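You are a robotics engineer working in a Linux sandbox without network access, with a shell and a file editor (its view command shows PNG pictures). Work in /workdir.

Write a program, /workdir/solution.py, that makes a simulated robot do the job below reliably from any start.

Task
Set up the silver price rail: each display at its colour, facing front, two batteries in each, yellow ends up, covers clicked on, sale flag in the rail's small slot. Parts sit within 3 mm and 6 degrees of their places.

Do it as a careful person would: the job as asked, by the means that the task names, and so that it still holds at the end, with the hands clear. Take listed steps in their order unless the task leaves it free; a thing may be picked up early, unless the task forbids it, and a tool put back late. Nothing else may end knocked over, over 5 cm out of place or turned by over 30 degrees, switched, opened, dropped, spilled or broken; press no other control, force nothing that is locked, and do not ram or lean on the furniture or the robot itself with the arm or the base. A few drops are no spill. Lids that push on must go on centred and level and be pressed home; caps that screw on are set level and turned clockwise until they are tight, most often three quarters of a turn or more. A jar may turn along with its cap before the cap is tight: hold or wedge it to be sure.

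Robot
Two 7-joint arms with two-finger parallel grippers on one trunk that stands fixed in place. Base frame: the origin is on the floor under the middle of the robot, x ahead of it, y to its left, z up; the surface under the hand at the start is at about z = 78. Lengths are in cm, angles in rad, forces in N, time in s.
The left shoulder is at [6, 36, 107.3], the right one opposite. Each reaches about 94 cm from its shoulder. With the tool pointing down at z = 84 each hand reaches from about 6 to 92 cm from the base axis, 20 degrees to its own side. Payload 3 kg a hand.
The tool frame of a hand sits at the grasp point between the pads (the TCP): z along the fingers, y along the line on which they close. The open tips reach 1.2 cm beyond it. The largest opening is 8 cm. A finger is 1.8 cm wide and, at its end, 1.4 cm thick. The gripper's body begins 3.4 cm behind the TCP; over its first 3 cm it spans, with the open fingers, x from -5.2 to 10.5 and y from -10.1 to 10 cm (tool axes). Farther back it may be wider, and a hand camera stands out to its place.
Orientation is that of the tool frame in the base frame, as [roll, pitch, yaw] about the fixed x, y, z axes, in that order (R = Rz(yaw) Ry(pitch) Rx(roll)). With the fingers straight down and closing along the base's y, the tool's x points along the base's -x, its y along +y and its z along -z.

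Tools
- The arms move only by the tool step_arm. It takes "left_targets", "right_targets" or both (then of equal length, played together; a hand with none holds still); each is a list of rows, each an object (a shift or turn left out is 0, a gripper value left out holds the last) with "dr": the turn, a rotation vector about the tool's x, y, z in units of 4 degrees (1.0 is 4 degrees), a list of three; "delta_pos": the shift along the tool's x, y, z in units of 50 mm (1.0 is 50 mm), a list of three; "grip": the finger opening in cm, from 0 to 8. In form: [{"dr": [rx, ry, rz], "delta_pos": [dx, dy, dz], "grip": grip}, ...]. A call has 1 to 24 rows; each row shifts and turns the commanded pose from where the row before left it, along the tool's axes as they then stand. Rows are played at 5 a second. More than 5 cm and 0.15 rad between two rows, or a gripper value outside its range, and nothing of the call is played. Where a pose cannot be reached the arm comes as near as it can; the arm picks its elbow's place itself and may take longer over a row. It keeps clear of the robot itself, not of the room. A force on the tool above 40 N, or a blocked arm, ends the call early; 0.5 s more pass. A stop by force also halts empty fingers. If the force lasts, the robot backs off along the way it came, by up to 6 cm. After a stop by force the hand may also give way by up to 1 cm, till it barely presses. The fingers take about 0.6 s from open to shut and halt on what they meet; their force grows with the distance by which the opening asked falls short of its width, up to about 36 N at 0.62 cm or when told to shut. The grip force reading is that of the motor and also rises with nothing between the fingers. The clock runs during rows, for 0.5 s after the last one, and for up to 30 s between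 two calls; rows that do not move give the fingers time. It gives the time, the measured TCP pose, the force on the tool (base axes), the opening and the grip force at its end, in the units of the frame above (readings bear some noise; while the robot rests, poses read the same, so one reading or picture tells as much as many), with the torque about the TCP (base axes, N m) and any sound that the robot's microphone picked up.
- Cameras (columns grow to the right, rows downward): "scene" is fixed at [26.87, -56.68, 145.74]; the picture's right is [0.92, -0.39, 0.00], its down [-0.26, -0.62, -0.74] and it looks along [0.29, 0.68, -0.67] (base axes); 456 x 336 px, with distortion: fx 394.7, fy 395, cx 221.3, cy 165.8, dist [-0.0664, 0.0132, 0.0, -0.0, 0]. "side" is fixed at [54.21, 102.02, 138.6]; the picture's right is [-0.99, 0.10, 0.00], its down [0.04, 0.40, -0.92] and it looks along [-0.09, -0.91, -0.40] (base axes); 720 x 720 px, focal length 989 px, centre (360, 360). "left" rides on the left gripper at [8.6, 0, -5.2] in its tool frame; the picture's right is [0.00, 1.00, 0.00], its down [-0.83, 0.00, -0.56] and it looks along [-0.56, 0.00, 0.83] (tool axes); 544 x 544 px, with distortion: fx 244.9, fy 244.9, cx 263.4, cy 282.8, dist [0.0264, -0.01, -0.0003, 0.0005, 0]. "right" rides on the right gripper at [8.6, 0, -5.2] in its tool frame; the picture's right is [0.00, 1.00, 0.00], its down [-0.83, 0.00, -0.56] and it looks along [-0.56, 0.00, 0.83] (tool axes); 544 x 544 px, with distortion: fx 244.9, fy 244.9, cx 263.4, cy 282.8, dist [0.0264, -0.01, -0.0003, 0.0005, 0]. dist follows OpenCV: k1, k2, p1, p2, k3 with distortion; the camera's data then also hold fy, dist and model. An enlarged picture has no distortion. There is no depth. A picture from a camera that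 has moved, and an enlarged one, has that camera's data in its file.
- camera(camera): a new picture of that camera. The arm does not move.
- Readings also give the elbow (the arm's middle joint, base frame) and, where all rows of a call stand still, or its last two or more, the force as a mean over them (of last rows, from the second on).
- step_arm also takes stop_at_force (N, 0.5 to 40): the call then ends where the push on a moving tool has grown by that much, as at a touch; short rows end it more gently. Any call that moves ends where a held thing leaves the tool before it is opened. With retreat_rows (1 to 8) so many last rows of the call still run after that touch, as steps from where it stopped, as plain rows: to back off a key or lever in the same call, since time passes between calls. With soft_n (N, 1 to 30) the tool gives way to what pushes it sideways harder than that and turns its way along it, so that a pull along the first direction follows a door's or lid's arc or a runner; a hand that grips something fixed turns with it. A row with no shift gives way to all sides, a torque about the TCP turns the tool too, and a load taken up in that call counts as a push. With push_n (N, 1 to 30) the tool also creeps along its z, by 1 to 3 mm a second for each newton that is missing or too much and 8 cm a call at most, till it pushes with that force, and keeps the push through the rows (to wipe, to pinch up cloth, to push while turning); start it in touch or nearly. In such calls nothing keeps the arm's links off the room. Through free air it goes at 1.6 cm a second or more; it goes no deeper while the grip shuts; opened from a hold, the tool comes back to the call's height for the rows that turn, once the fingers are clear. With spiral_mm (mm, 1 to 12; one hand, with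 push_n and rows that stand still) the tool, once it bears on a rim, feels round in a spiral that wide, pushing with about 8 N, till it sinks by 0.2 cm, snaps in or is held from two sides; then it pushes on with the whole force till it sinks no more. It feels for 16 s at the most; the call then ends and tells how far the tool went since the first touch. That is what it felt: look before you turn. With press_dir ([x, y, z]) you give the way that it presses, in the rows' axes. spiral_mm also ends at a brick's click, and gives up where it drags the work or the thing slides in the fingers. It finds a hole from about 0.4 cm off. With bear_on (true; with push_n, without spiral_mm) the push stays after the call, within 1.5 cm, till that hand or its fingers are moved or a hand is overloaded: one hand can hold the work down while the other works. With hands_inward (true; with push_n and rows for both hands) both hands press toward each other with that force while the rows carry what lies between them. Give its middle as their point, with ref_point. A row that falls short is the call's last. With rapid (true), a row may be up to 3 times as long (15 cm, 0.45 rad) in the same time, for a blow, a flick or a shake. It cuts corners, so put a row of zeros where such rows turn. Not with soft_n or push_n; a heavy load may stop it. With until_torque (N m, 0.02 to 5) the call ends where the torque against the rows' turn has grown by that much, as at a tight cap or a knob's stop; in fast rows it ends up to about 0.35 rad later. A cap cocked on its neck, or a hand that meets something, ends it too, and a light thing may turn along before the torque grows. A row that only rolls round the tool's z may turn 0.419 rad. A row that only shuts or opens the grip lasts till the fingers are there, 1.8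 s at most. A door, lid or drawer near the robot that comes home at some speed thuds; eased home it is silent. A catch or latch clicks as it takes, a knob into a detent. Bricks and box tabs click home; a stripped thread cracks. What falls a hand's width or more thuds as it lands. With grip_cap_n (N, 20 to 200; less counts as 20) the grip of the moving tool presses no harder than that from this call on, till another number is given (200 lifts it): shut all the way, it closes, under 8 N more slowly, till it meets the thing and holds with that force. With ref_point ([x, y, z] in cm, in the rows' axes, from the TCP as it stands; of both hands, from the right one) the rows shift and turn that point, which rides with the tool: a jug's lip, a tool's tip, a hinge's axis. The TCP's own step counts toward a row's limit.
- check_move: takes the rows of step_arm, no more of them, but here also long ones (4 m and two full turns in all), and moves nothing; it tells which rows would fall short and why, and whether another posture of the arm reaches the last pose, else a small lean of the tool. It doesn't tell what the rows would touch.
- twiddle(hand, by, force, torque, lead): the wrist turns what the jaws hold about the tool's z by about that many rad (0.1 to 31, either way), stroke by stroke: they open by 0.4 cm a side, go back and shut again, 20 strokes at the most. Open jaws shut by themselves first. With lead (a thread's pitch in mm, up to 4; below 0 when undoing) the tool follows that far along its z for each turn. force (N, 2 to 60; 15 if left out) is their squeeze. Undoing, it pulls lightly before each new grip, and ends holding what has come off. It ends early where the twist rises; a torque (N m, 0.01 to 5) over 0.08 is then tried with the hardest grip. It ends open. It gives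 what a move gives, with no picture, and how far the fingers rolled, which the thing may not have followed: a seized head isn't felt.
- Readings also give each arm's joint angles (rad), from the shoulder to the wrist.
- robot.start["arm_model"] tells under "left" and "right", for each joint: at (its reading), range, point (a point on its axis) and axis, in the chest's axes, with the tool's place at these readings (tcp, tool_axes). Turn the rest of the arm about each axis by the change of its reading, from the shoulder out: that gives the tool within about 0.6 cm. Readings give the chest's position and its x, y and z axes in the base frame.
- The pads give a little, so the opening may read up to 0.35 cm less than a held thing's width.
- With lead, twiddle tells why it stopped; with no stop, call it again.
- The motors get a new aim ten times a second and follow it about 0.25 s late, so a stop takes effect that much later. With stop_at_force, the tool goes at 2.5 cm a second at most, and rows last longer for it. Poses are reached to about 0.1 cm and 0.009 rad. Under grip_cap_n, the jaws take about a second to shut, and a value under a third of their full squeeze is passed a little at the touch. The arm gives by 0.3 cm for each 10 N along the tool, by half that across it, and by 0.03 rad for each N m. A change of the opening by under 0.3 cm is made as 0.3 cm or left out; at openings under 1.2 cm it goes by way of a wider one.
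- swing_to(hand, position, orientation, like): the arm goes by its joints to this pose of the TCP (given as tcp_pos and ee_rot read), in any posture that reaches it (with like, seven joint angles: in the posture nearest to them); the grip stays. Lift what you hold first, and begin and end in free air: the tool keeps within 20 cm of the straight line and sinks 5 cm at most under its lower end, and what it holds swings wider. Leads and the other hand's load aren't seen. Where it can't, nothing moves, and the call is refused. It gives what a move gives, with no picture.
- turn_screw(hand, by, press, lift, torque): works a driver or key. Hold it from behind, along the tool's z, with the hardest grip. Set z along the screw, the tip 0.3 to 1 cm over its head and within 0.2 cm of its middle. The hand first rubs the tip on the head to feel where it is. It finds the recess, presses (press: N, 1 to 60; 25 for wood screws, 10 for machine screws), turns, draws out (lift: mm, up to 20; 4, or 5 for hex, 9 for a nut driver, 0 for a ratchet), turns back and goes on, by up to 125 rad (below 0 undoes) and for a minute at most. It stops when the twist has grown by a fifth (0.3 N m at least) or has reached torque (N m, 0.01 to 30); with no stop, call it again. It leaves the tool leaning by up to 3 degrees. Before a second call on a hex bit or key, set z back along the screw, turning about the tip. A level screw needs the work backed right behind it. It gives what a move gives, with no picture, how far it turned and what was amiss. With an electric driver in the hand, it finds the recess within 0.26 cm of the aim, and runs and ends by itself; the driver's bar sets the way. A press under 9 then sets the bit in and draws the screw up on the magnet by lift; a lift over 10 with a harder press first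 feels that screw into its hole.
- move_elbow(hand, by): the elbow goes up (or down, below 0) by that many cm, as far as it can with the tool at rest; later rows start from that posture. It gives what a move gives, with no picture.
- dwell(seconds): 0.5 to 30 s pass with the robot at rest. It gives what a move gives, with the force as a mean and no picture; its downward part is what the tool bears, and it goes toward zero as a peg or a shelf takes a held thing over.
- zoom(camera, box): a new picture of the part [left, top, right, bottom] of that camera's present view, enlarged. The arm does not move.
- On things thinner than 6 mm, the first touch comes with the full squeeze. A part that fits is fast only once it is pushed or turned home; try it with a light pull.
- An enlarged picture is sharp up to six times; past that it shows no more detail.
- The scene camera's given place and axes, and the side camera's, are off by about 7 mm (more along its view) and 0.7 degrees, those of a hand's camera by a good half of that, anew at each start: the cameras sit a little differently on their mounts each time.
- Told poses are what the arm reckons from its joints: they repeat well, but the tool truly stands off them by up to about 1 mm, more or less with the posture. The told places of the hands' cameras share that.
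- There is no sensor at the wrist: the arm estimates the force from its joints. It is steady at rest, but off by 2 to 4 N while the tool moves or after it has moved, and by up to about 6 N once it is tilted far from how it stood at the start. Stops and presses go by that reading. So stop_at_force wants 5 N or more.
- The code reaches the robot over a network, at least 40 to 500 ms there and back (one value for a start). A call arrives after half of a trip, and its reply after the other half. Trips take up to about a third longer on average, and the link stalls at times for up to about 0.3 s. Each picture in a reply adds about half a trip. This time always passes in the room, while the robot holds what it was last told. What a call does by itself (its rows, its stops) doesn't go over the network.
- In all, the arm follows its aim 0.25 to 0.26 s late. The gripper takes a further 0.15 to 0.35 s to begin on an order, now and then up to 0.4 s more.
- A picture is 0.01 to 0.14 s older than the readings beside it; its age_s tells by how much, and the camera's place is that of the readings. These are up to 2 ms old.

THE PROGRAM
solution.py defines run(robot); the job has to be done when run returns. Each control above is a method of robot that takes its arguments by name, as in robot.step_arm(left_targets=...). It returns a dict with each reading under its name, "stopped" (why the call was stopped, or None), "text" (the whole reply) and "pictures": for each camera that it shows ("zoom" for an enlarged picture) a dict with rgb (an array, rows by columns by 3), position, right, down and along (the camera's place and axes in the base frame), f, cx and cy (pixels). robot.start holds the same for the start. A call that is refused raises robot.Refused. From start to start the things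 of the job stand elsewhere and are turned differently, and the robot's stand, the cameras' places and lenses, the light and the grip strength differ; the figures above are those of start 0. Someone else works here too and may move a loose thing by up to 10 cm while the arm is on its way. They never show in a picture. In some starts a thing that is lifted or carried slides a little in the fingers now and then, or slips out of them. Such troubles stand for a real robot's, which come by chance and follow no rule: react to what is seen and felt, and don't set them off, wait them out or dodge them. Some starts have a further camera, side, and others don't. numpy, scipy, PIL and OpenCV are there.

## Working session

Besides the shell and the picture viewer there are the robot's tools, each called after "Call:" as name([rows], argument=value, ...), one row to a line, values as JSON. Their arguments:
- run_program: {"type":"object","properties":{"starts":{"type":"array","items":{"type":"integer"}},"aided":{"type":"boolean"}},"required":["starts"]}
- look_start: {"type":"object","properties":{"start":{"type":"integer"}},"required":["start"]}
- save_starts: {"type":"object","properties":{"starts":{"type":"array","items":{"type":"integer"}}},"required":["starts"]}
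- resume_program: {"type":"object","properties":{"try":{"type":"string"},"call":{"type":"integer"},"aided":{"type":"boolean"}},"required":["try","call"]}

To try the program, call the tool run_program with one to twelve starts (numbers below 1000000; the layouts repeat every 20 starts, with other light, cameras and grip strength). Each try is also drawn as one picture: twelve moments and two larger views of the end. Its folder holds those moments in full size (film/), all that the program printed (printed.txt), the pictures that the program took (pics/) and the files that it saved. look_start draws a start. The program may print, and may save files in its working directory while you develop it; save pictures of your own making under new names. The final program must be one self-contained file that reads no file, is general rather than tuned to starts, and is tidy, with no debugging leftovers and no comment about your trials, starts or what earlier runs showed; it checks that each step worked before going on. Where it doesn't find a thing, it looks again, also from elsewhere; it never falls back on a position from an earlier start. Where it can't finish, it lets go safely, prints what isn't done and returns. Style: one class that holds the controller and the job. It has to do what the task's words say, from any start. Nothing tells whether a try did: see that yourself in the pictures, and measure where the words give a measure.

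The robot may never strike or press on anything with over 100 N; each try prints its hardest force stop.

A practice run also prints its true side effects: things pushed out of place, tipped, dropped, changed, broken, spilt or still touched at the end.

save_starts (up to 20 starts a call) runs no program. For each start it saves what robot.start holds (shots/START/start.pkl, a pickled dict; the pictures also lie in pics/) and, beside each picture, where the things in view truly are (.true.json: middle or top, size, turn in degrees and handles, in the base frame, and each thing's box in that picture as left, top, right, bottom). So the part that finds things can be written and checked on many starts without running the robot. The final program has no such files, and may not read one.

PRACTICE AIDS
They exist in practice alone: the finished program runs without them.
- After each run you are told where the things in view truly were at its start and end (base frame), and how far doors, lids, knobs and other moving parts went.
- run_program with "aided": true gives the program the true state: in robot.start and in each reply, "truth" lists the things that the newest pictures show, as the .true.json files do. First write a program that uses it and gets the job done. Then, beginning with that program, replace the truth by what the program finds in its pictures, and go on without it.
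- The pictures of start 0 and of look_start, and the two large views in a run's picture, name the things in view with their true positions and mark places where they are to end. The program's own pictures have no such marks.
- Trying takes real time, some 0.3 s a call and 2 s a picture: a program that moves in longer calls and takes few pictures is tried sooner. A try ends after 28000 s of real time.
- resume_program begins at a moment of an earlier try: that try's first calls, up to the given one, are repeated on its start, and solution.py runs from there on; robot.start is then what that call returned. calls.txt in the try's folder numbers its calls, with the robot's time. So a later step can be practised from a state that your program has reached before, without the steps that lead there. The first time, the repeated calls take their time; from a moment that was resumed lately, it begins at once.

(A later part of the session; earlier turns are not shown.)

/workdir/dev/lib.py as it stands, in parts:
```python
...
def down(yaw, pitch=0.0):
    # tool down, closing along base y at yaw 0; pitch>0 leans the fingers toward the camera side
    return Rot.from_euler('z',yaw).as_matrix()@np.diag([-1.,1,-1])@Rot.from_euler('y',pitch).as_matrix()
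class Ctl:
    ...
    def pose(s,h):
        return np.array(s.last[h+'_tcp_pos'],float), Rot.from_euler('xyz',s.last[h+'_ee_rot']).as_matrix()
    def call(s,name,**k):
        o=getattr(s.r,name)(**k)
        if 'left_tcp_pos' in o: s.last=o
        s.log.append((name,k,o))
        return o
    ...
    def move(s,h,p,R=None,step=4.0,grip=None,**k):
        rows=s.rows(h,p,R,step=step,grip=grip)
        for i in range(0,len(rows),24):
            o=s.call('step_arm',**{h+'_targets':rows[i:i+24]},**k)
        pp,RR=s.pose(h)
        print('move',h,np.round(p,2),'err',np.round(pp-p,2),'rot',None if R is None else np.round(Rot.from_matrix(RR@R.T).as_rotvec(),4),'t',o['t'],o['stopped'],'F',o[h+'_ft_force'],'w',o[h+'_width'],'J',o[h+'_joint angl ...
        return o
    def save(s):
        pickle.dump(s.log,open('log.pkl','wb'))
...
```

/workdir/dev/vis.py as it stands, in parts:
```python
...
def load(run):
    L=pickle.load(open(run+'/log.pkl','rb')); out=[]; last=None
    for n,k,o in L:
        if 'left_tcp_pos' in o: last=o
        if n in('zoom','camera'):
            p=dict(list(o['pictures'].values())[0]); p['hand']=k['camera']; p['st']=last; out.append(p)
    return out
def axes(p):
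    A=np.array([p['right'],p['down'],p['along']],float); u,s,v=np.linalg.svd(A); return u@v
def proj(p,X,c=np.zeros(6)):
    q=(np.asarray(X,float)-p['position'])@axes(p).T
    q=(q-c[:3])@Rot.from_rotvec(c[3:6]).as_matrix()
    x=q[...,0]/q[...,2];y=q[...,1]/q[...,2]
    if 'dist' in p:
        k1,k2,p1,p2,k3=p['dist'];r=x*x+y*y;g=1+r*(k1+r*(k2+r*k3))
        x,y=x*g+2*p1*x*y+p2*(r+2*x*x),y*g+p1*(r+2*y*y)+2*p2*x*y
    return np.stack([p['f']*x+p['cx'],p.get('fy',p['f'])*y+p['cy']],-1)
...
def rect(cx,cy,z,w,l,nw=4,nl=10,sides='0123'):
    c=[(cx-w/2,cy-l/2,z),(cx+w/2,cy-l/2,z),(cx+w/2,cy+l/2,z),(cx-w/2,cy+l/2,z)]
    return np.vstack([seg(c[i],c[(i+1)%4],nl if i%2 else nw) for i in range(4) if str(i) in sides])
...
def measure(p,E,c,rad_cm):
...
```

View /tmp/a.png

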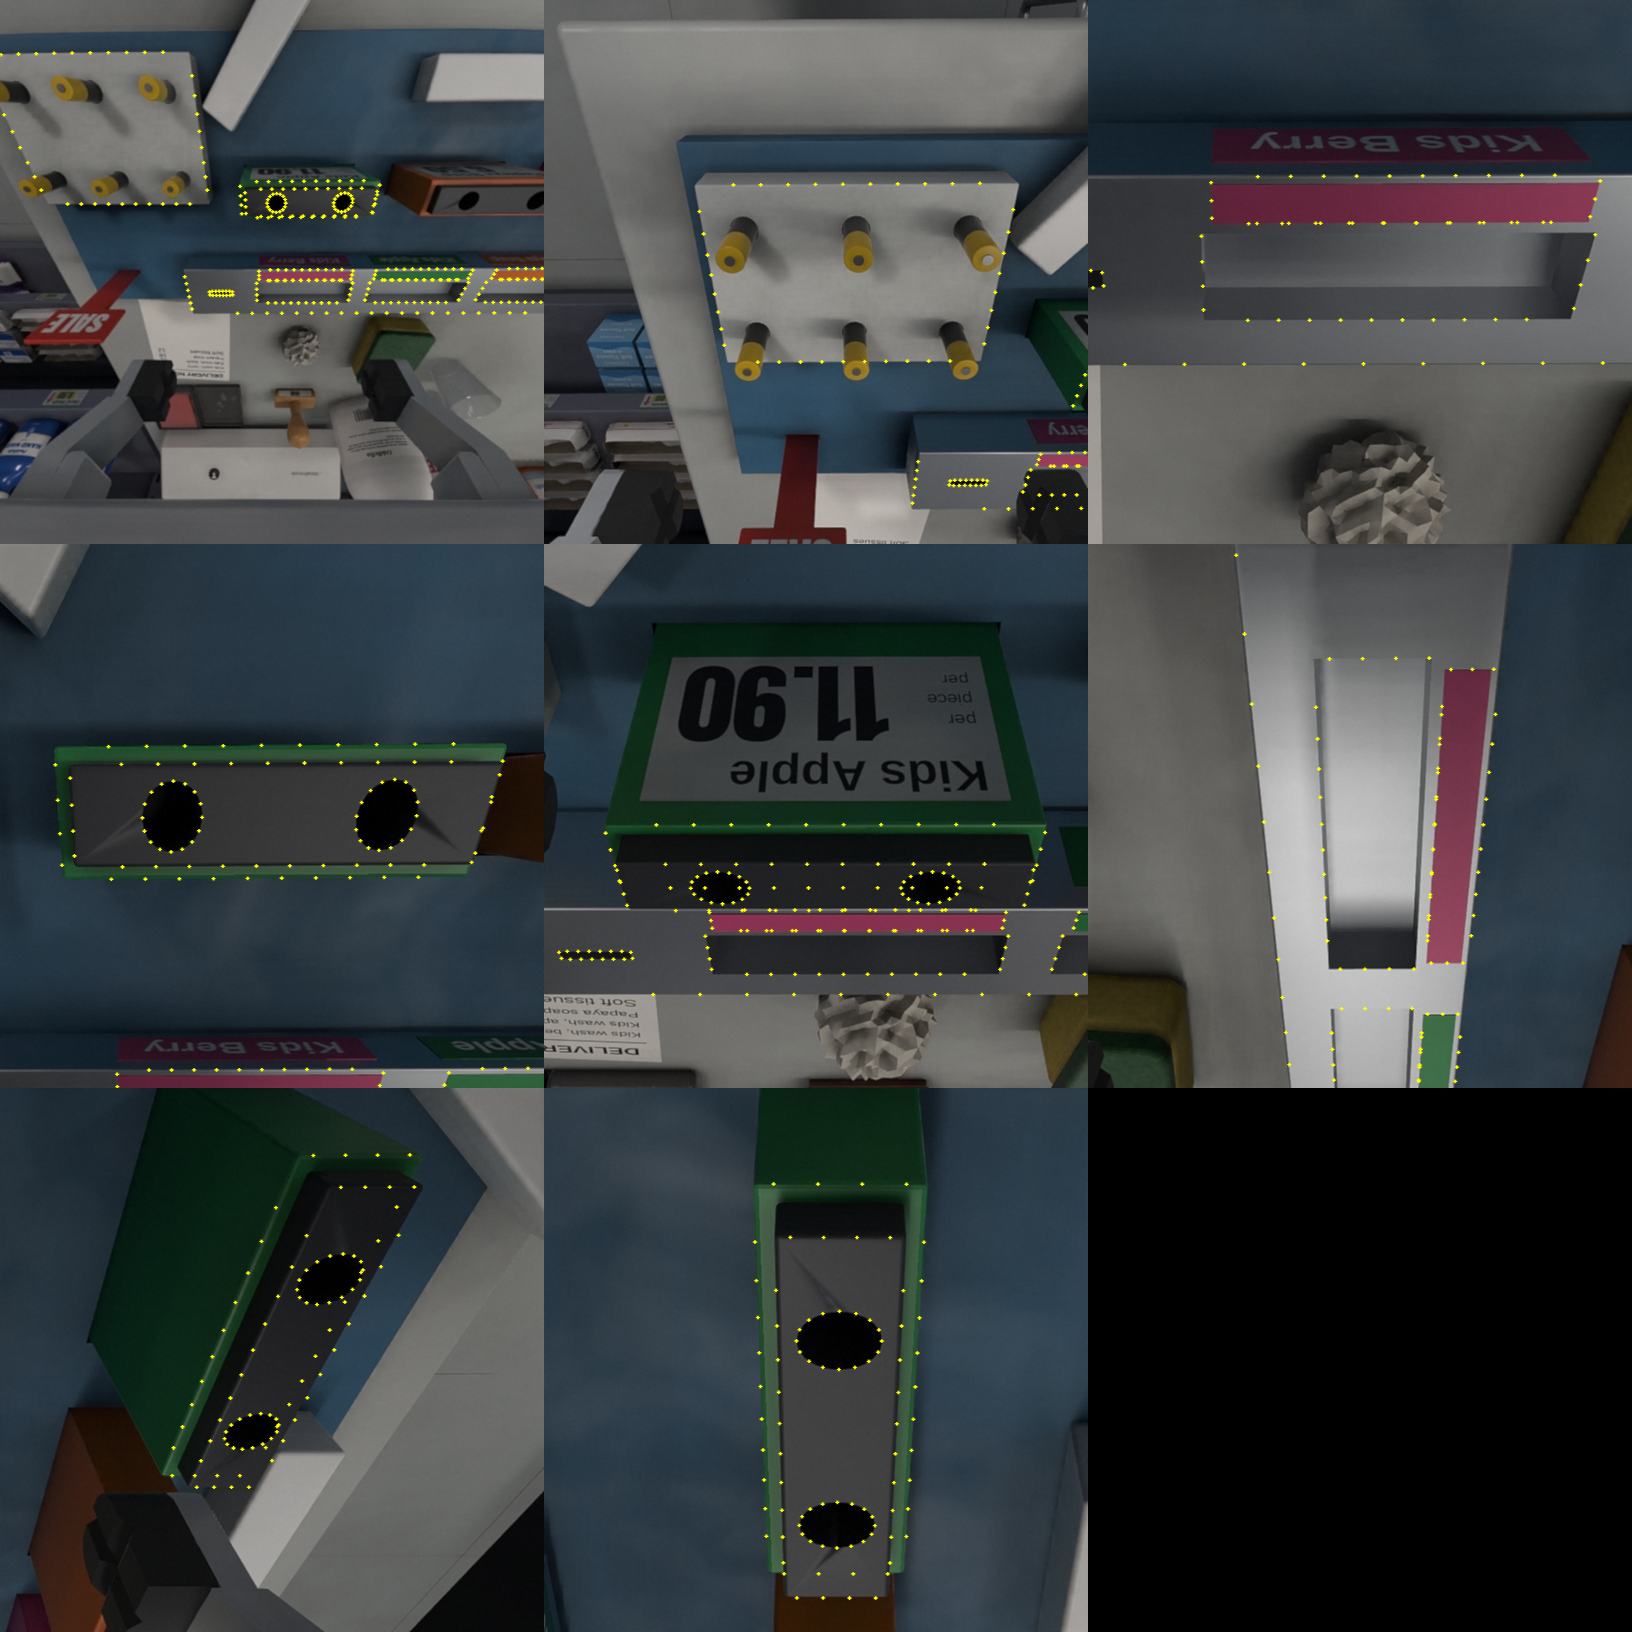

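```bash
cd /workdir; cat > dev/e1.py <<'E'
def run(robot):
    c=Ctl(robot)
    h='right'
    o=c.move('left',[45,45,112],down(0))
    c.move(h,[62.5,-6,100],down(np.pi/2))
    c.move(h,[62.5,-6,92],down(np.pi/2))
    def st(rows,tag=''):
        o=c.call('step_arm',right_targets=rows); print(tag,o['right_tcp_pos'],o['right_ee_rot'],o['right_joint angles'],o['right_ft_force'],round(o['t'],2))
    for i in range(12): st([{'delta_pos':[0.004,0,0]}],'+x')
    for i in range(12): st([{'delta_pos':[-0.004,0,0]}],'-x')
    for i in range(10): st([{'delta_pos':[0,0.004,0]}],'+y')
    for i in range(4):
        st([{'delta_pos':[0,0,-0.2]},{'delta_pos':[0,0,0.2]}],'updown')
    for i in range(8):
        st([{'delta_pos':[0,0.004,-0.2]},{'delta_pos':[0,0,0.2]}],'updown+y')
    for i in range(3):
        st([{'delta_pos':[0,0,0]}]*8,'wait')
    c.save()
E
cat dev/lib.py dev/e1.py > solution.py
```

```text
(no output)
```

Call:
run_program(starts=[0], aided=true)

```text
start 0: the program ran to its end; ended at 62 s after 52 calls; force stops 0; side effects: none; picture: runs/004_start0/film.png
truly, at the start (base frame, cm): price display middle [53.5, 4.1, 82.0], turned -90.0 degrees; battery middle [53.0, -16.0, 81.9], turned -90.0 degrees; battery middle [53.0, -20.5, 81.9], turned -90.0 degrees; price display middle [53.5, -7.3, 82.0], turned -90.0 degrees; battery middle [53.0, -25.0, 81.9], turned -90.0 degrees; battery middle [48.0, -16.0, 81.9], turned -90.0 degrees; price display middle [53.5, 15.5, 82.0], turned -90.0 degrees; battery middle [48.0, -20.5, 81.9], turned -90.0 degrees; battery middle [48.0, -25.0, 81.9], turned -90.0 degrees; sale flag middle [61.8, -23.5, 83.6], turned -90.0 degrees; battery cover middle [47.5, 4.1, 80.4], turned -90.0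 degrees; battery cover middle [46.1, -10.5, 80.4], turned 142.0 degrees; battery cover middle [47.5, 15.5, 80.4], turned -90.0 degrees; delivery note middle [74.4, -20.0, 78.0], turned -95.0 degrees; parts board middle [55.2, -3.5, 79.6], turned -90.0 degrees; crumpled paper middle [73.1, -5.6, 79.6]
truly, at the end (base frame, cm): price display middle [53.5, 4.1, 82.0], turned -90.0 degrees; battery middle [53.0, -16.0, 81.9], turned -90.0 degrees; battery middle [53.0, -20.5, 81.9], turned -90.0 degrees; price display middle [53.5, -7.3, 82.0], turned -90.0 degrees; battery middle [53.0, -25.0, 81.9], turned -90.0 degrees; battery middle [48.0, -16.0, 81.9], turned -90.0 degrees; price display middle [53.5, 15.5, 82.0], turned -90.0 degrees; battery middle [48.0, -20.5, 81.9], turned -90.0 degrees; battery middle [48.0, -25.0, 81.9], turned -90.0 degrees; sale flag middle [61.8, -23.5, 83.6], turned -90.0 degrees; battery cover middle [47.5, 4.1, 80.4], turned -90.0 degrees; battery cover middle [46.1, -10.5, 80.4], turned 142.0 degrees; battery cover middle [47.5, 15.5, 80.4], turned -90.0 degrees; price rail middle [62.5, 1.0, 80.9], turned -90.0 degrees; parts board middle [55.2, -3.5, 79.6], turned -90.0 degrees; crumpled paper middle [73.1, -5.6, 79.6]
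, 1.1] 35.3
+y [62.45, -5.98, 92.03] [3.142, 0.005, -1.574] [0.229, 0.461, 0.283, 1.857, -0.161, 0.843, -0.977] [0.1, 2.1, 1.0] 36.3
+y [62.44, -6.06, 92.03] [3.142, 0.005, -1.574] [0.227, 0.459, 0.283, 1.861, -0.161, 0.841, -0.977] [0.2, 1.9, 0.8] 37.3
+y [62.42, -6.03, 92.01] [3.142, 0.005, -1.574] [0.229, 0.461, 0.283, 1.859, -0.161, 0.841, -0.977] [0.3, 1.6, 0.4] 38.3
+y [62.43, -6.03, 92.01] [3.142, 0.005, -1.574] [0.229, 0.461, 0.283, 1.859, -0.161, 0.841, -0.977] [0.3, 1.6, 0.3] 39.3
+y [62.34, -5.98, 92.0] [3.142, 0.005, -1.574] [0.229, 0.459, 0.283, 1.862, -0.161, 0.841, -0.976] [0.5, 0.6, 0.5] 40.3
updown [62.28, -6.04, 92.01] [3.142, 0.005, -1.574] [0.227, 0.457, 0.284, 1.866, -0.161, 0.84, -0.977] [-0.1, 0.8, 2.2] 41.5
updown [62.31, -5.99, 92.02] [3.142, 0.005, -1.574] [0.227, 0.457, 0.284, 1.864, -0.161, 0.84, -0.976] [0.8, 1.1, 1.2] 42.6
updown [62.29, -5.97, 92.05] [3.142, 0.005, -1.574] [0.227, 0.457, 0.284, 1.864, -0.161, 0.841, -0.976] [-0.6, 1.0, 1.0] 43.8
updown [62.3, -6.02, 91.97] [3.142, 0.005, -1.574] [0.227, 0.457, 0.284, 1.864, -0.162, 0.84, -0.976] [-1.0, 0.8, 1.8] 45.0
updown+y [62.31, -6.03, 91.99] [3.142, 0.005, -1.574] [0.227, 0.457, 0.284, 1.864, -0.162, 0.84, -0.976] [-1.2, 2.8, 2.2] 46.2
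updown+y [62.3, -6.03, 91.99] [3.142, 0.005, -1.574] [0.225, 0.457, 0.286, 1.864, -0.162, 0.84, -0.976] [0.6, 0.4, 2.2] 47.4
updown+y [62.31, -6.02, 91.93] [3.142, 0.005, -1.574] [0.225, 0.459, 0.286, 1.864, -0.162, 0.84, -0.976] [-1.2, -0.7, 2.9] 48.6
updown+y [62.27, -6.02, 92.02] [3.142, 0.005, -1.574] [0.225, 0.457, 0.286, 1.864, -0.162, 0.84, -0.976] [-0.3, -0.3, 2.8] 49.7
updown+y [62.26, -6.01, 92.01] [-3.14, 0.005, -1.574] [0.225, 0.457, 0.286, 1.866, -0.162, 0.84, -0.976] [-0.5, 1.0, 0.8] 50.9
updown+y [62.17, -6.01, 92.04] [3.142, 0.005, -1.574] [0.225, 0.456, 0.288, 1.868, -0.162, 0.84, -0.974] [-1.2, 0.6, 1.0] 52.1
updown+y [62.16, -5.99, 92.04] [3.142, 0.005, -1.574] [0.225, 0.456, 0.288, 1.868, -0.162, 0.84, -0.974] [-0.4, 0.2, 2.7] 53.3
updown+y [62.15, -5.98, 91.99] [3.142, 0.005, -1.574] [0.225, 0.456, 0.288, 1.869, -0.164, 0.838, -0.974] [1.7, 1.0, 1.5] 54.5
wait [62.15, -5.99, 91.99] [3.142, 0.005, -1.574] [0.225, 0.456, 0.288, 1.869, -0.164, 0.838, -0.974] [1.6, 1.1, 1.3] 56.9
wait [62.15, -5.98, 91.99] [3.142, 0.005, -1.574] [0.225, 0.456, 0.288, 1.869, -0.164, 0.838, -0.974] [1.7, 1.1, 1.3] 59.2
wait [62.15, -5.98, 91.99] [3.142, 0.005, -1.574] [0.225, 0.456, 0.288, 1.869, -0.164, 0.838, -0.974] [1.7, 1.0, 1.3] 61.6
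```

```bash
cd /workdir; cat runs/004_start0/printed.txt
```

```text
move left [ 45  45 112] err [-0.04 -0.01  0.  ] rot [-0.0036 -0.002  -0.0016] t 1.9 None F [0.1, 0.1, 0.3] w 8.0 J [-0.054, -0.496, -0.154, 2.435, -0.073, 1.197, -0.162] []
move right [ 62.5  -6.  100. ] err [-0.01  0.05  0.01] rot [-0.004   0.0016  0.0018] t 5.1 None F [0.5, -0.5, 3.1] w 8.0 J [0.22, 0.358, 0.3, 1.789, -0.126, 1.018, -1.004] []
move right [62.5 -6.  92. ] err [ 0.02 -0.02  0.02] rot [ 0.005   0.0006 -0.0022] t 6.5 None F [-0.6, 2.5, 2.4] w 8.0 J [0.229, 0.463, 0.283, 1.855, -0.162, 0.843, -0.979] []
+x [62.53, -6.04, 92.01] [3.142, 0.005, -1.574] [0.229, 0.463, 0.283, 1.855, -0.161, 0.843, -0.979] [-0.6, 2.5, 2.3] 7.5
+x [62.53, -6.04, 92.01] [3.142, 0.005, -1.574] [0.229, 0.463, 0.283, 1.855, -0.161, 0.843, -0.979] [-0.5, 2.4, 2.2] 8.4
+x [62.53, -6.04, 92.01] [3.142, 0.005, -1.574] [0.229, 0.463, 0.283, 1.855, -0.161, 0.843, -0.979] [-0.6, 2.5, 2.2] 9.4
+x [62.51, -6.12, 92.02] [3.142, 0.005, -1.574] [0.227, 0.461, 0.283, 1.859, -0.161, 0.841, -0.979] [-0.5, 3.5, 1.8] 10.4
+x [62.51, -6.12, 92.01] [3.142, 0.005, -1.574] [0.227, 0.461, 0.283, 1.859, -0.161, 0.841, -0.979] [-0.5, 3.4, 1.8] 11.4
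+x [62.51, -6.12, 92.01] [3.142, 0.005, -1.574] [0.227, 0.461, 0.283, 1.859, -0.161, 0.841, -0.979] [-0.6, 3.3, 1.8] 12.3
+x [62.5, -6.12, 92.01] [3.142, 0.005, -1.574] [0.227, 0.461, 0.283, 1.859, -0.161, 0.841, -0.979] [-0.6, 3.4, 1.9] 13.4
+x [62.51, -6.12, 92.01] [3.142, 0.005, -1.574] [0.227, 0.461, 0.283, 1.859, -0.161, 0.841, -0.979] [-0.5, 3.3, 1.7] 14.3
+x [62.56, -6.26, 92.01] [3.142, 0.005, -1.574] [0.225, 0.461, 0.281, 1.859, -0.161, 0.841, -0.983] [-0.4, 3.2, 1.7] 15.3
+x [62.56, -6.25, 92.01] [3.142, 0.005, -1.574] [0.225, 0.461, 0.281, 1.859, -0.161, 0.841, -0.983] [-0.4, 3.4, 1.7] 16.3
+x [62.56, -6.25, 92.01] [3.142, 0.005, -1.574] [0.225, 0.461, 0.281, 1.859, -0.161, 0.841, -0.983] [-0.4, 3.3, 1.8] 17.4
+x [62.56, -6.25, 92.01] [3.142, 0.005, -1.574] [0.225, 0.461, 0.281, 1.859, -0.161, 0.841, -0.983] [-0.5, 3.3, 1.6] 18.4
-x [62.56, -6.25, 92.01] [3.142, 0.005, -1.574] [0.225, 0.461, 0.281, 1.859, -0.161, 0.841, -0.983] [-0.4, 3.3, 1.7] 19.4
-x [62.56, -6.25, 92.01] [3.142, 0.005, -1.574] [0.225, 0.461, 0.281, 1.859, -0.161, 0.841, -0.983] [-0.4, 3.3, 1.7] 20.4
-x [62.56, -6.25, 92.01] [3.142, 0.005, -1.574] [0.225, 0.461, 0.281, 1.859, -0.161, 0.841, -0.983] [-0.4, 3.1, 1.7] 21.4
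-x [62.56, -6.25, 92.01] [3.142, 0.005, -1.574] [0.225, 0.461, 0.281, 1.859, -0.161, 0.841, -0.983] [-0.4, 3.2, 1.6] 22.3
-x [62.58, -6.17, 92.02] [3.142, 0.005, -1.574] [0.227, 0.463, 0.281, 1.855, -0.161, 0.843, -0.981] [0.6, 2.4, 2.0] 23.3
-x [62.59, -6.17, 92.03] [3.142, 0.005, -1.574] [0.227, 0.463, 0.281, 1.855, -0.161, 0.843, -0.981] [0.5, 2.4, 1.9] 24.3
-x [62.5, -6.1, 92.0] [3.142, 0.005, -1.574] [0.227, 0.461, 0.283, 1.859, -0.161, 0.841, -0.979] [0.9, 2.8, 2.0] 25.3
-x [62.5, -6.11, 92.0] [3.142, 0.005, -1.574] [0.227, 0.461, 0.283, 1.859, -0.161, 0.843, -0.979] [0.8, 2.8, 1.9] 26.2
-x [62.5, -6.11, 92.0] [3.142, 0.005, -1.574] [0.227, 0.461, 0.283, 1.859, -0.161, 0.843, -0.979] [0.8, 2.7, 1.9] 27.2
-x [62.5, -6.11, 92.0] [3.142, 0.005, -1.574] [0.227, 0.461, 0.283, 1.859, -0.161, 0.843, -0.979] [0.7, 2.8, 2.0] 28.2
-x [62.54, -6.0, 92.02] [3.142, 0.005, -1.574] [0.229, 0.463, 0.283, 1.855, -0.162, 0.843, -0.979] [-0.1, 2.1, 1.6] 29.2
-x [62.54, -6.0, 92.03] [3.142, 0.005, -1.574] [0.229, 0.463, 0.283, 1.855, -0.162, 0.843, -0.979] [-0.2, 1.9, 1.6] 30.2
+y [62.54, -6.0, 92.03] [3.142, 0.005, -1.574] [0.229, 0.463, 0.283, 1.855, -0.162, 0.843, -0.979] [-0.2, 2.1, 1.6] 31.2
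+y [62.54, -6.0, 92.03] [3.142, 0.005, -1.574] [0.229, 0.463, 0.283, 1.855, -0.162, 0.843, -0.979] [-0.2, 2.1, 1.7] 32.1
+y [62.54, -6.0, 92.03] [3.142, 0.005, -1.574] [0.229, 0.463, 0.283, 1.855, -0.162, 0.843, -0.979] [-0.3, 2.1, 1.7] 33.1
+y [62.45, -5.98, 92.04] [3.142, 0.005, -1.574] [0.229, 0.461, 0.283, 1.857, -0.161, 0.843, -0.977] [0.0, 2.0, 1.1] 34.1
+y [62.45, -5.98, 92.03] [3.142, 0.005, -1.574] [0.229, 0.461, 0.283, 1.857, -0.161, 0.843, -0.977] [-0.1, 2.1, 1.1] 35.3
+y [62.45, -5.98, 92.03] [3.142, 0.005, -1.574] [0.229, 0.461, 0.283, 1.857, -0.161, 0.843, -0.977] [0.1, 2.1, 1.0] 36.3
+y [62.44, -6.06, 92.03] [3.142, 0.005, -1.574] [0.227, 0.459, 0.283, 1.861, -0.161, 0.841, -0.977] [0.2, 1.9, 0.8] 37.3
+y [62.42, -6.03, 92.01] [3.142, 0.005, -1.574] [0.229, 0.461, 0.283, 1.859, -0.161, 0.841, -0.977] [0.3, 1.6, 0.4] 38.3
+y [62.43, -6.03, 92.01] [3.142, 0.005, -1.574] [0.229, 0.461, 0.283, 1.859, -0.161, 0.841, -0.977] [0.3, 1.6, 0.3] 39.3
+y [62.34, -5.98, 92.0] [3.142, 0.005, -1.574] [0.229, 0.459, 0.283, 1.862, -0.161, 0.841, -0.976] [0.5, 0.6, 0.5] 40.3
updown [62.28, -6.04, 92.01] [3.142, 0.005, -1.574] [0.227, 0.457, 0.284, 1.866, -0.161, 0.84, -0.977] [-0.1, 0.8, 2.2] 41.5
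updown [62.31, -5.99, 92.02] [3.142, 0.005, -1.574] [0.227, 0.457, 0.284, 1.864, -0.161, 0.84, -0.976] [0.8, 1.1, 1.2] 42.6
updown [62.29, -5.97, 92.05] [3.142, 0.005, -1.574] [0.227, 0.457, 0.284, 1.864, -0.161, 0.841, -0.976] [-0.6, 1.0, 1.0] 43.8
updown [62.3, -6.02, 91.97] [3.142, 0.005, -1.574] [0.227, 0.457, 0.284, 1.864, -0.162, 0.84, -0.976] [-1.0, 0.8, 1.8] 45.0
updown+y [62.31, -6.03, 91.99] [3.142, 0.005, -1.574] [0.227, 0.457, 0.284, 1.864, -0.162, 0.84, -0.976] [-1.2, 2.8, 2.2] 46.2
updown+y [62.3, -6.03, 91.99] [3.142, 0.005, -1.574] [0.225, 0.457, 0.286, 1.864, -0.162, 0.84, -0.976] [0.6, 0.4, 2.2] 47.4
updown+y [62.31, -6.02, 91.93] [3.142, 0.005, -1.574] [0.225, 0.459, 0.286, 1.864, -0.162, 0.84, -0.976] [-1.2, -0.7, 2.9] 48.6
updown+y [62.27, -6.02, 92.02] [3.142, 0.005, -1.574] [0.225, 0.457, 0.286, 1.864, -0.162, 0.84, -0.976] [-0.3, -0.3, 2.8] 49.7
updown+y [62.26, -6.01, 92.01] [-3.14, 0.005, -1.574] [0.225, 0.457, 0.286, 1.866, -0.162, 0.84, -0.976] [-0.5, 1.0, 0.8] 50.9
updown+y [62.17, -6.01, 92.04] [3.142, 0.005, -1.574] [0.225, 0.456, 0.288, 1.868, -0.162, 0.84, -0.974] [-1.2, 0.6, 1.0] 52.1
updown+y [62.16, -5.99, 92.04] [3.142, 0.005, -1.574] [0.225, 0.456, 0.288, 1.868, -0.162, 0.84, -0.974] [-0.4, 0.2, 2.7] 53.3
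updown+y [62.15, -5.98, 91.99] [3.142, 0.005, -1.574] [0.225, 0.456, 0.288, 1.869, -0.164, 0.838, -0.974] [1.7, 1.0, 1.5] 54.5
wait [62.15, -5.99, 91.99] [3.142, 0.005, -1.574] [0.225, 0.456, 0.288, 1.869, -0.164, 0.838, -0.974] [1.6, 1.1, 1.3] 56.9
wait [62.15, -5.98, 91.99] [3.142, 0.005, -1.574] [0.225, 0.456, 0.288, 1.869, -0.164, 0.838, -0.974] [1.7, 1.1, 1.3] 59.2
wait [62.15, -5.98, 91.99] [3.142, 0.005, -1.574] [0.225, 0.456, 0.288, 1.869, -0.164, 0.838, -0.974] [1.7, 1.0, 1.3] 61.6
```

```bash
cd /workdir/dev; cat > chk.py <<'E'
from vis import *
import pickle
P=load('../runs/002_start0')+load('../runs/003_start0')
S=pickle.load(open('../shots/0/start.pkl','rb')); M=S['arm_model']['right']
def fk(q):
    p=np.array(M['tcp'],float);R=np.array(M['tool_axes'],float).T
    for i in range(6,-1,-1):
        a=np.array(M['axis'][i]);Q=Rot.from_rotvec(a/np.linalg.norm(a)*(q[i]-M['at'][i])).as_matrix();c=np.array(M['point'][i])
        p=c+Q@(p-c);R=Q@R
    return p+[0,0,107.3],R
last=None
for p in P:
    st=p['st']
    if st is last: continue
    last=st
    R=Rot.from_euler('xyz',st['right_ee_rot']).as_matrix(); t=np.array(st['right_tcp_pos'])
    A=axes(p); q=np.round(np.array(st['right_joint angles'])/np.radians(.1))*np.radians(.1)
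    pf,Rf=fk(q)
    m=Rot.from_matrix(R.T@A.T); m2=Rot.from_matrix(Rf.T@A.T)
    print(np.round(R.T@(p['position']-t),3),np.round(m.as_euler('zyx'),4),'| fk',np.round(pf-t,3),np.round(Rf.T@(p['position']-t),3),np.round(m2.as_euler('zyx'),4), np.round(A[0,2],4),np.round(A[2,2],4))
E
python3 chk.py
```

```text
[ 8.66   0.108 -5.15 ] [ 1.5698 -0.5963 -0.0034] | fk [0.01  0.084 0.047] [ 8.655  0.121 -5.158] [ 1.5712 -0.5954 -0.002 ] -0.0007 -0.8274
[ 8.7    0.083 -5.147] [ 1.5707e+00 -5.9530e-01 -8.0000e-04] | fk [0.032 0.006 0.072] [ 8.696  0.092 -5.154] [ 1.5711e+00 -5.9450e-01  5.0000e-04] 0.0002 -0.8269
[ 8.59   0.092 -5.16 ] [ 1.5721e+00 -5.9440e-01 -8.0000e-04] | fk [-0.053 -0.005  0.014] [ 8.583  0.106 -5.171] [ 1.5739e+00 -5.9310e-01  4.0000e-04] 0.0052 -0.8285
[ 8.655  0.077 -5.154] [ 1.5721 -0.597   0.0026] | fk [0.054 0.006 0.023] [ 8.651  0.085 -5.161] [ 1.5731 -0.5962  0.0031] 0.0047 -0.8287
[ 8.577  0.111 -5.263] [ 1.5757 -0.5996  0.0036] | fk [-0.026  0.083  0.056] [ 8.568  0.115 -5.278] [ 1.5767 -0.5979  0.0036] 0.0028 -0.8306
[ 8.705 -0.021 -5.181] [ 1.5691e+00 -5.9720e-01 -8.0000e-04] | fk [-0.028  0.052 -0.023] [ 8.699 -0.01  -5.192] [ 1.5715e+00 -5.9590e-01 -5.0000e-04] -0.0017 -0.8275
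[ 8.68   0.087 -5.13 ] [ 1.5728 -0.597   0.0019] | fk [ 0.026 -0.001 -0.011] [ 8.676  0.069 -5.137] [ 1.5714e+00 -5.9620e-01 -4.0000e-04] -0.0002 -0.827
[ 8.66   0.108 -5.175] [ 1.5705e+00 -5.9300e-01  3.0000e-04] | fk [ 0.003 -0.035 -0.043] [ 8.665  0.091 -5.166] [ 1.5686e+00 -5.9410e-01 -1.4000e-03] -0.0001 -0.827
[ 8.645  0.185 -5.205] [ 1.5722e+00 -5.9560e-01  6.0000e-04] | fk [-0.026 -0.004  0.012] [ 8.653  0.184 -5.193] [ 1.5719e+00 -5.9700e-01  6.0000e-04] -0.0034 -0.8295
[ 8.52   0.025 -5.08 ] [ 1.5707e+00 -5.9890e-01  3.0000e-04] | fk [ 0.079 -0.013  0.055] [ 8.518e+00 -5.000e-03 -5.084e+00] [ 1.5676 -0.5985 -0.003 ] -0.0019 -0.8259
[ 8.55  -0.01  -5.167] [ 1.5718 -0.596  -0.0021] | fk [-0.039  0.018 -0.009] [ 8.549e+00  4.000e-03 -5.168e+00] [ 1.5738e+00 -5.9590e-01 -9.0000e-04] 0.0011 -0.8264
[ 8.735e+00 -4.000e-03 -5.104e+00] [ 1.5712 -0.5981  0.0023] | fk [ 0.02   0.011 -0.068] [ 8.730e+00 -8.000e-03 -5.112e+00] [ 1.5719e+00 -5.9710e-01  1.0000e-03] -0.0015 -0.8236
```

```bash
cd /workdir; cat > dev/e1.py <<'E'
def run(robot):
    c=Ctl(robot)
    h='right'
    o=c.move('left',[45,45,112],down(0))
    c.move(h,[62.5,-6,100],down(np.pi/2))
    c.move(h,[62.5,-6,90],down(np.pi/2))
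    def st(rows,tag=''):
        o=c.call('step_arm',right_targets=rows)
        c.call('zoom',camera=h,box=[160,60,360,260])
    for i in range(9): st([{'delta_pos':[0.004,0,0]}],'+x')
    for i in range(6): st([{'delta_pos':[-0.004,0,0]}],'-x')
    for i in range(9): st([{'delta_pos':[0,0.004,0]}],'+y')
    for i in range(4):
        st([{'delta_pos':[0,0,-0.2]},{'delta_pos':[0,0,0.2]}],'updown')
    c.save()
E
cat dev/lib.py dev/e1.py > solution.py
```

```text
(no output)
```

Call:
run_program(starts=[0])

```text
start 0: the program ran to its end; ended at 47 s after 59 calls; force stops 0; side effects: none; picture: runs/005_start0/film.png
truly, at the start (base frame, cm): price display middle [53.5, 4.1, 82.0], turned -90.0 degrees; battery middle [53.0, -16.0, 81.9], turned -90.0 degrees; battery middle [53.0, -20.5, 81.9], turned -90.0 degrees; price display middle [53.5, -7.3, 82.0], turned -90.0 degrees; battery middle [53.0, -25.0, 81.9], turned -90.0 degrees; battery middle [48.0, -16.0, 81.9], turned -90.0 degrees; price display middle [53.5, 15.5, 82.0], turned -90.0 degrees; battery middle [48.0, -20.5, 81.9], turned -90.0 degrees; battery middle [48.0, -25.0, 81.9], turned -90.0 degrees; sale flag middle [61.8, -23.5, 83.6], turned -90.0 degrees; battery cover middle [47.5, 4.1, 80.4], turned -90.0 degrees; battery cover middle [46.1, -10.5, 80.4], turned 142.0 degrees; battery cover middle [47.5, 15.5, 80.4], turned -90.0 degrees; delivery note middle [74.4, -20.0, 78.0], turned -95.0 degrees; parts board middle [55.2, -3.5, 79.6], turned -90.0 degrees; crumpled paper middle [73.1, -5.6, 79.6]
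truly, at the end (base frame, cm): price display middle [53.5, 4.1, 82.0], turned -90.0 degrees; battery middle [53.0, -16.0, 81.9], turned -90.0 degrees; battery middle [53.0, -20.5, 81.9], turned -90.0 degrees; price display middle [53.5, -7.3, 82.0], turned -90.0 degrees; battery middle [53.0, -25.0, 81.9], turned -90.0 degrees; battery middle [48.0, -16.0, 81.9], turned -90.0 degrees; price display middle [53.5, 15.5, 82.0], turned -90.0 degrees; battery middle [48.0, -20.5, 81.9], turned -90.0 degrees; battery middle [48.0, -25.0, 81.9], turned -90.0 degrees; sale flag middle [61.8, -23.5, 83.6], turned -90.0 degrees; battery cover middle [47.5, 4.1, 80.4], turned -90.0 degrees; battery cover middle [46.1, -10.5, 80.4], turned 142.0 degrees; battery cover middle [47.5, 15.5, 80.4], turned -90.0 degrees; price rail middle [62.5, 1.0, 80.9], turned -90.0 degrees; parts board middle [55.2, -3.5, 79.6], turned -90.0 degrees; crumpled paper middle [73.1, -5.6, 79.6]
move left [ 45  45 112] err [-0.04 -0.01  0.  ] rot [-0.0036 -0.002  -0.0016] t 1.9 None F [0.1, 0.1, 0.3] w 8.0 J [-0.054, -0.496, -0.154, 2.435, -0.073, 1.197, -0.162] []
move right [ 62.5  -6.  100. ] err [ 0.02 -0.06  0.02] rot [-0.004   0.0016  0.0058] t 5.2 None F [1.1, 0.4, 2.1] w 8.0 J [0.218, 0.358, 0.3, 1.791, -0.124, 1.016, -1.009] []
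move right [62.5 -6.  90. ] err [0.03 0.1  0.06] rot [ 0.005   0.0006 -0.0092] t 6.5 None F [-0.3, 2.3, 0.7] w 8.0 J [0.236, 0.497, 0.276, 1.857, -0.173, 0.81, -0.963] []
```

```bash
cd /workdir/dev; cat > chk.py <<'E'
from vis import *
from scipy.optimize import least_squares
P=load('../runs/005_start0')
E=np.vstack([rect(60.65,-6.5,82.4,.9,8,3),rect(62.5,-6.5,82.4,2.28,8.48),rect(62.5,-14,82.4,.46,2.07,2,6)])
c=np.array([-0.1668,-0.0371,-0.3963,-0.0006,-0.005,0.0027])
for p in P:
    d=np.zeros(3)
    for rad in(.12,.08,.05):
        m,n,ok,sc=measure(p,E-np.r_[d,0,0,0],c,rad)
        d=least_squares(lambda d:((proj(p,E[ok,:3]-d,c)-m[ok])*n[ok]).sum(1)*sc[ok],d,loss='cauchy',f_scale=.01).x
    st=p['st']; A=axes(p); Rm=np.array([[0,1,0],[-.8271,0,-.562],[-.562,0,.8271]]); R=A.T@Rm
    print(st['right_tcp_pos'],'cam->tcp',np.round(p['position']-R@[8.6,0,-5.2],3),'camerr',np.round(d,3),np.round(Rot.from_matrix(R).as_euler('xyz'),4),st['right_ee_rot'],st['right_ft_force'])
E
python3 chk.py
```

```text
[62.51, -5.93, 90.04] cam->tcp [62.505 -5.873 89.986] camerr [ 0.008  0.    -0.047] [ 3.1392  0.0054 -1.5798] [3.139, 0.005, -1.58] [-0.5, 2.2, 0.7]
[62.51, -5.93, 90.03] cam->tcp [62.505 -5.873 89.986] camerr [ 0.008 -0.    -0.046] [ 3.1391  0.0053 -1.5798] [3.139, 0.005, -1.58] [-0.4, 2.1, 0.7]
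[62.51, -5.93, 90.04] cam->tcp [62.505 -5.873 89.986] camerr [ 0.008  0.001 -0.049] [ 3.1391  0.0053 -1.5798] [3.139, 0.005, -1.58] [-0.4, 2.3, 0.7]
[62.47, -6.0, 89.92] cam->tcp [62.467 -5.955 89.873] camerr [ 0.006 -0.016 -0.032] [ 3.1392  0.005  -1.5801] [3.139, 0.005, -1.58] [0.0, 3.1, 1.2]
[62.48, -6.0, 89.94] cam->tcp [62.466 -5.945 89.873] camerr [ 0.004 -0.017 -0.027] [ 3.1392  0.005  -1.58  ] [3.139, 0.005, -1.58] [0.0, 2.9, 1.2]
[62.48, -6.0, 89.94] cam->tcp [62.467 -5.955 89.883] camerr [ 0.006 -0.008 -0.034] [ 3.1392  0.005  -1.58  ] [3.139, 0.005, -1.58] [-0.1, 3.0, 1.2]
[62.48, -6.0, 89.94] cam->tcp [62.467 -5.955 89.883] camerr [ 0.007 -0.007 -0.035] [ 3.1392  0.005  -1.58  ] [3.139, 0.005, -1.58] [0.0, 3.2, 1.2]
[62.56, -6.06, 89.92] cam->tcp [62.505 -6.073 89.946] camerr [-0.028  0.017 -0.076] [ 3.1392  0.0054 -1.5798] [3.139, 0.005, -1.58] [-0.5, 2.8, 1.0]
[62.52, -6.08, 90.03] cam->tcp [62.524 -6.063 89.976] camerr [-0.013  0.026 -0.061] [ 3.1391  0.0054 -1.5797] [3.139, 0.005, -1.58] [-0.7, 1.9, 0.0]
[62.52, -6.08, 90.04] cam->tcp [62.524 -6.063 89.976] camerr [-0.013  0.027 -0.06 ] [ 3.1391  0.0054 -1.5797] [3.139, 0.005, -1.58] [-0.7, 1.8, 0.2]
[62.52, -6.08, 90.04] cam->tcp [62.524 -6.063 89.986] camerr [-0.013  0.026 -0.069] [ 3.1392  0.0054 -1.5797] [3.139, 0.005, -1.58] [-0.6, 1.7, 0.2]
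[62.52, -6.08, 90.04] cam->tcp [62.524 -6.063 89.986] camerr [-0.014  0.028 -0.07 ] [ 3.1392  0.0054 -1.5797] [3.139, 0.005, -1.58] [-0.6, 1.7, 0.1]
[62.57, -5.99, 90.03] cam->tcp [62.522 -5.942 89.997] camerr [ 0.029 -0.003 -0.078] [ 3.1389  0.0055 -1.5796] [3.139, 0.005, -1.58] [-0.9, 0.7, -0.3]
[62.57, -5.99, 90.03] cam->tcp [62.524 -5.952 90.008] camerr [ 0.03   0.007 -0.084] [ 3.139   0.0055 -1.5797] [3.139, 0.005, -1.58] [-0.8, 0.6, -0.4]
[62.57, -5.99, 90.03] cam->tcp [62.523 -5.952 90.008] camerr [ 0.028  0.009 -0.089] [ 3.139   0.0055 -1.5797] [3.139, 0.005, -1.58] [-0.8, 0.8, -0.4]
[62.57, -5.99, 90.03] cam->tcp [62.523 -5.952 90.008] camerr [ 0.028  0.007 -0.086] [ 3.139   0.0055 -1.5797] [3.139, 0.005, -1.58] [-0.8, 0.7, -0.4]
[62.47, -5.94, 90.02] cam->tcp [62.448 -5.903 89.977] camerr [ 0.011  0.001 -0.038] [ 3.1393  0.0054 -1.58  ] [3.139, 0.005, -1.58] [0.2, 1.5, -0.6]
[62.48, -5.95, 90.02] cam->tcp [62.458 -5.903 89.976] camerr [ 0.003 -0.001 -0.049] [ 3.1392  0.0053 -1.5801] [3.139, 0.005, -1.58] [0.2, 1.4, -0.7]
[62.48, -5.95, 90.02] cam->tcp [62.458 -5.903 89.976] camerr [ 0.003 -0.001 -0.049] [ 3.1392  0.0053 -1.5801] [3.139, 0.005, -1.58] [0.1, 1.7, -0.6]
[62.48, -5.95, 90.02] cam->tcp [62.448 -5.903 89.976] camerr [ 0.011 -0.    -0.051] [ 3.1392  0.0053 -1.5801] [3.139, 0.005, -1.58] [0.2, 1.5, -0.8]
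[62.48, -5.95, 90.02] cam->tcp [62.448 -5.903 89.976] camerr [ 0.012 -0.    -0.048] [ 3.1392  0.0053 -1.5801] [3.139, 0.005, -1.58] [0.3, 1.5, -0.7]
[62.38, -5.98, 90.01] cam->tcp [62.384 -5.932 89.987] camerr [-0.003 -0.003 -0.082] [ 3.139   0.0055 -1.5798] [3.139, 0.005, -1.58] [0.4, 1.8, -0.4]
[62.37, -5.98, 90.01] cam->tcp [62.376 -5.932 89.987] camerr [ 0.003 -0.004 -0.08 ] [ 3.1391  0.0055 -1.5799] [3.139, 0.005, -1.58] [0.5, 1.7, -0.3]
[62.37, -5.98, 90.01] cam->tcp [62.375 -5.932 89.987] camerr [ 0.003 -0.004 -0.081] [ 3.1391  0.0055 -1.5798] [3.139, 0.005, -1.58] [0.4, 1.7, -0.3]
[62.37, -5.96, 90.01] cam->tcp [62.375 -5.902 89.977] camerr [ 0.001 -0.003 -0.072] [ 3.1391  0.0055 -1.5798] [3.139, 0.005, -1.58] [0.5, 1.3, 2.5]
[62.35, -6.01, 90.0] cam->tcp [62.333 -5.965 89.903] camerr [ 0.015 -0.004 -0.053] [ 3.1387  0.005  -1.5799] [3.139, 0.005, -1.58] [0.8, 0.9, 2.3]
[62.36, -5.99, 90.01] cam->tcp [62.344 -5.963 89.946] camerr [ 0.019  0.018 -0.039] [ 3.1392  0.0053 -1.5797] [3.139, 0.005, -1.58] [-0.7, 1.0, 2.1]
[62.37, -5.98, 90.01] cam->tcp [62.354 -5.973 89.916] camerr [ 0.015  0.014 -0.039] [ 3.1393  0.0053 -1.5796] [3.139, 0.005, -1.58] [-1.3, 1.3, 1.0]
```

```bash
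cd /workdir; cat >> dev/lib.py <<'E'
    def rep(s,h,o,tag):
        extra={k:v for k,v in o.items() if not k.startswith(('left','right','chest')) and k not in('text','t','truth','pictures','stopped')}
        print('  ',tag,o[h+'_tcp_pos'],o[h+'_ee_rot'],'F',o[h+'_ft_force'],'T',o[h+'_wrist_torque'],'w',o[h+'_width'],o[h+'_grasp_force'],'t',o['t'],o['stopped'],extra)
    def grip(s,h,w,**k):
        o=s.call('step_arm',**{h+'_targets':[{'grip':w}]},**k); s.rep(h,o,'grip'); return o
    def rel(s,h,d,n=1,tag='rel',**k):
        p,R=s.pose(h)
        o=s.call('step_arm',**{h+'_targets':[{'delta_pos':list(map(float,R.T@np.array(d)/5/n))}]*n},**k); s.rep(h,o,tag); return o
    def tr(s,name,near):
        T=[t for t in s.log[-1][2].get('truth',[]) if t['name']==name]
        if T:
            t=min(T,key=lambda t:np.linalg.norm(np.array(t['centre'][:2])-near[:2])); print('   truth',t['centre'],t['yaw'],t['tilt'],t['foot_top_z'])
E
cat > dev/e1.py <<'E'
def run(robot):
    c=Ctl(robot)
    h='right'; Y=down(np.pi/2)
    o=c.move('left',[45,45,112],down(0))
    c.move(h,[53.5,-7.3,100],Y,grip=4.5)
    c.move(h,[53.5,-7.3,88],Y)
    c.move(h,[53.5,-7.3,84.0],Y)
    c.call('camera',camera=h)
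    c.grip(h,0)
    c.call('camera',camera=h)
    c.move(h,[53.5,-7.3,90],Y)
    c.move(h,[62.5,3.5,90],Y)
    c.move(h,[62.5,3.5,88.3],Y)
    c.call('camera',camera=h); c.tr('price display',[62.5,3.5])
    c.rel(h,[0,0,-3],6,stop_at_force=8)
    c.call('camera',camera=h); c.tr('price display',[62.5,3.5])
    o=c.rel(h,[0,0,0],4,push_n=12,spiral_mm=3); print(o['text'])
    c.call('camera',camera=h); c.tr('price display',[62.5,3.5])
    c.grip(h,4.5)
    c.rel(h,[0,0,6],3)
    c.call('camera',camera=h); c.tr('price display',[62.5,3.5])
    c.save()
E
cat dev/lib.py dev/e1.py > solution.py
```

```text
(no output)
```

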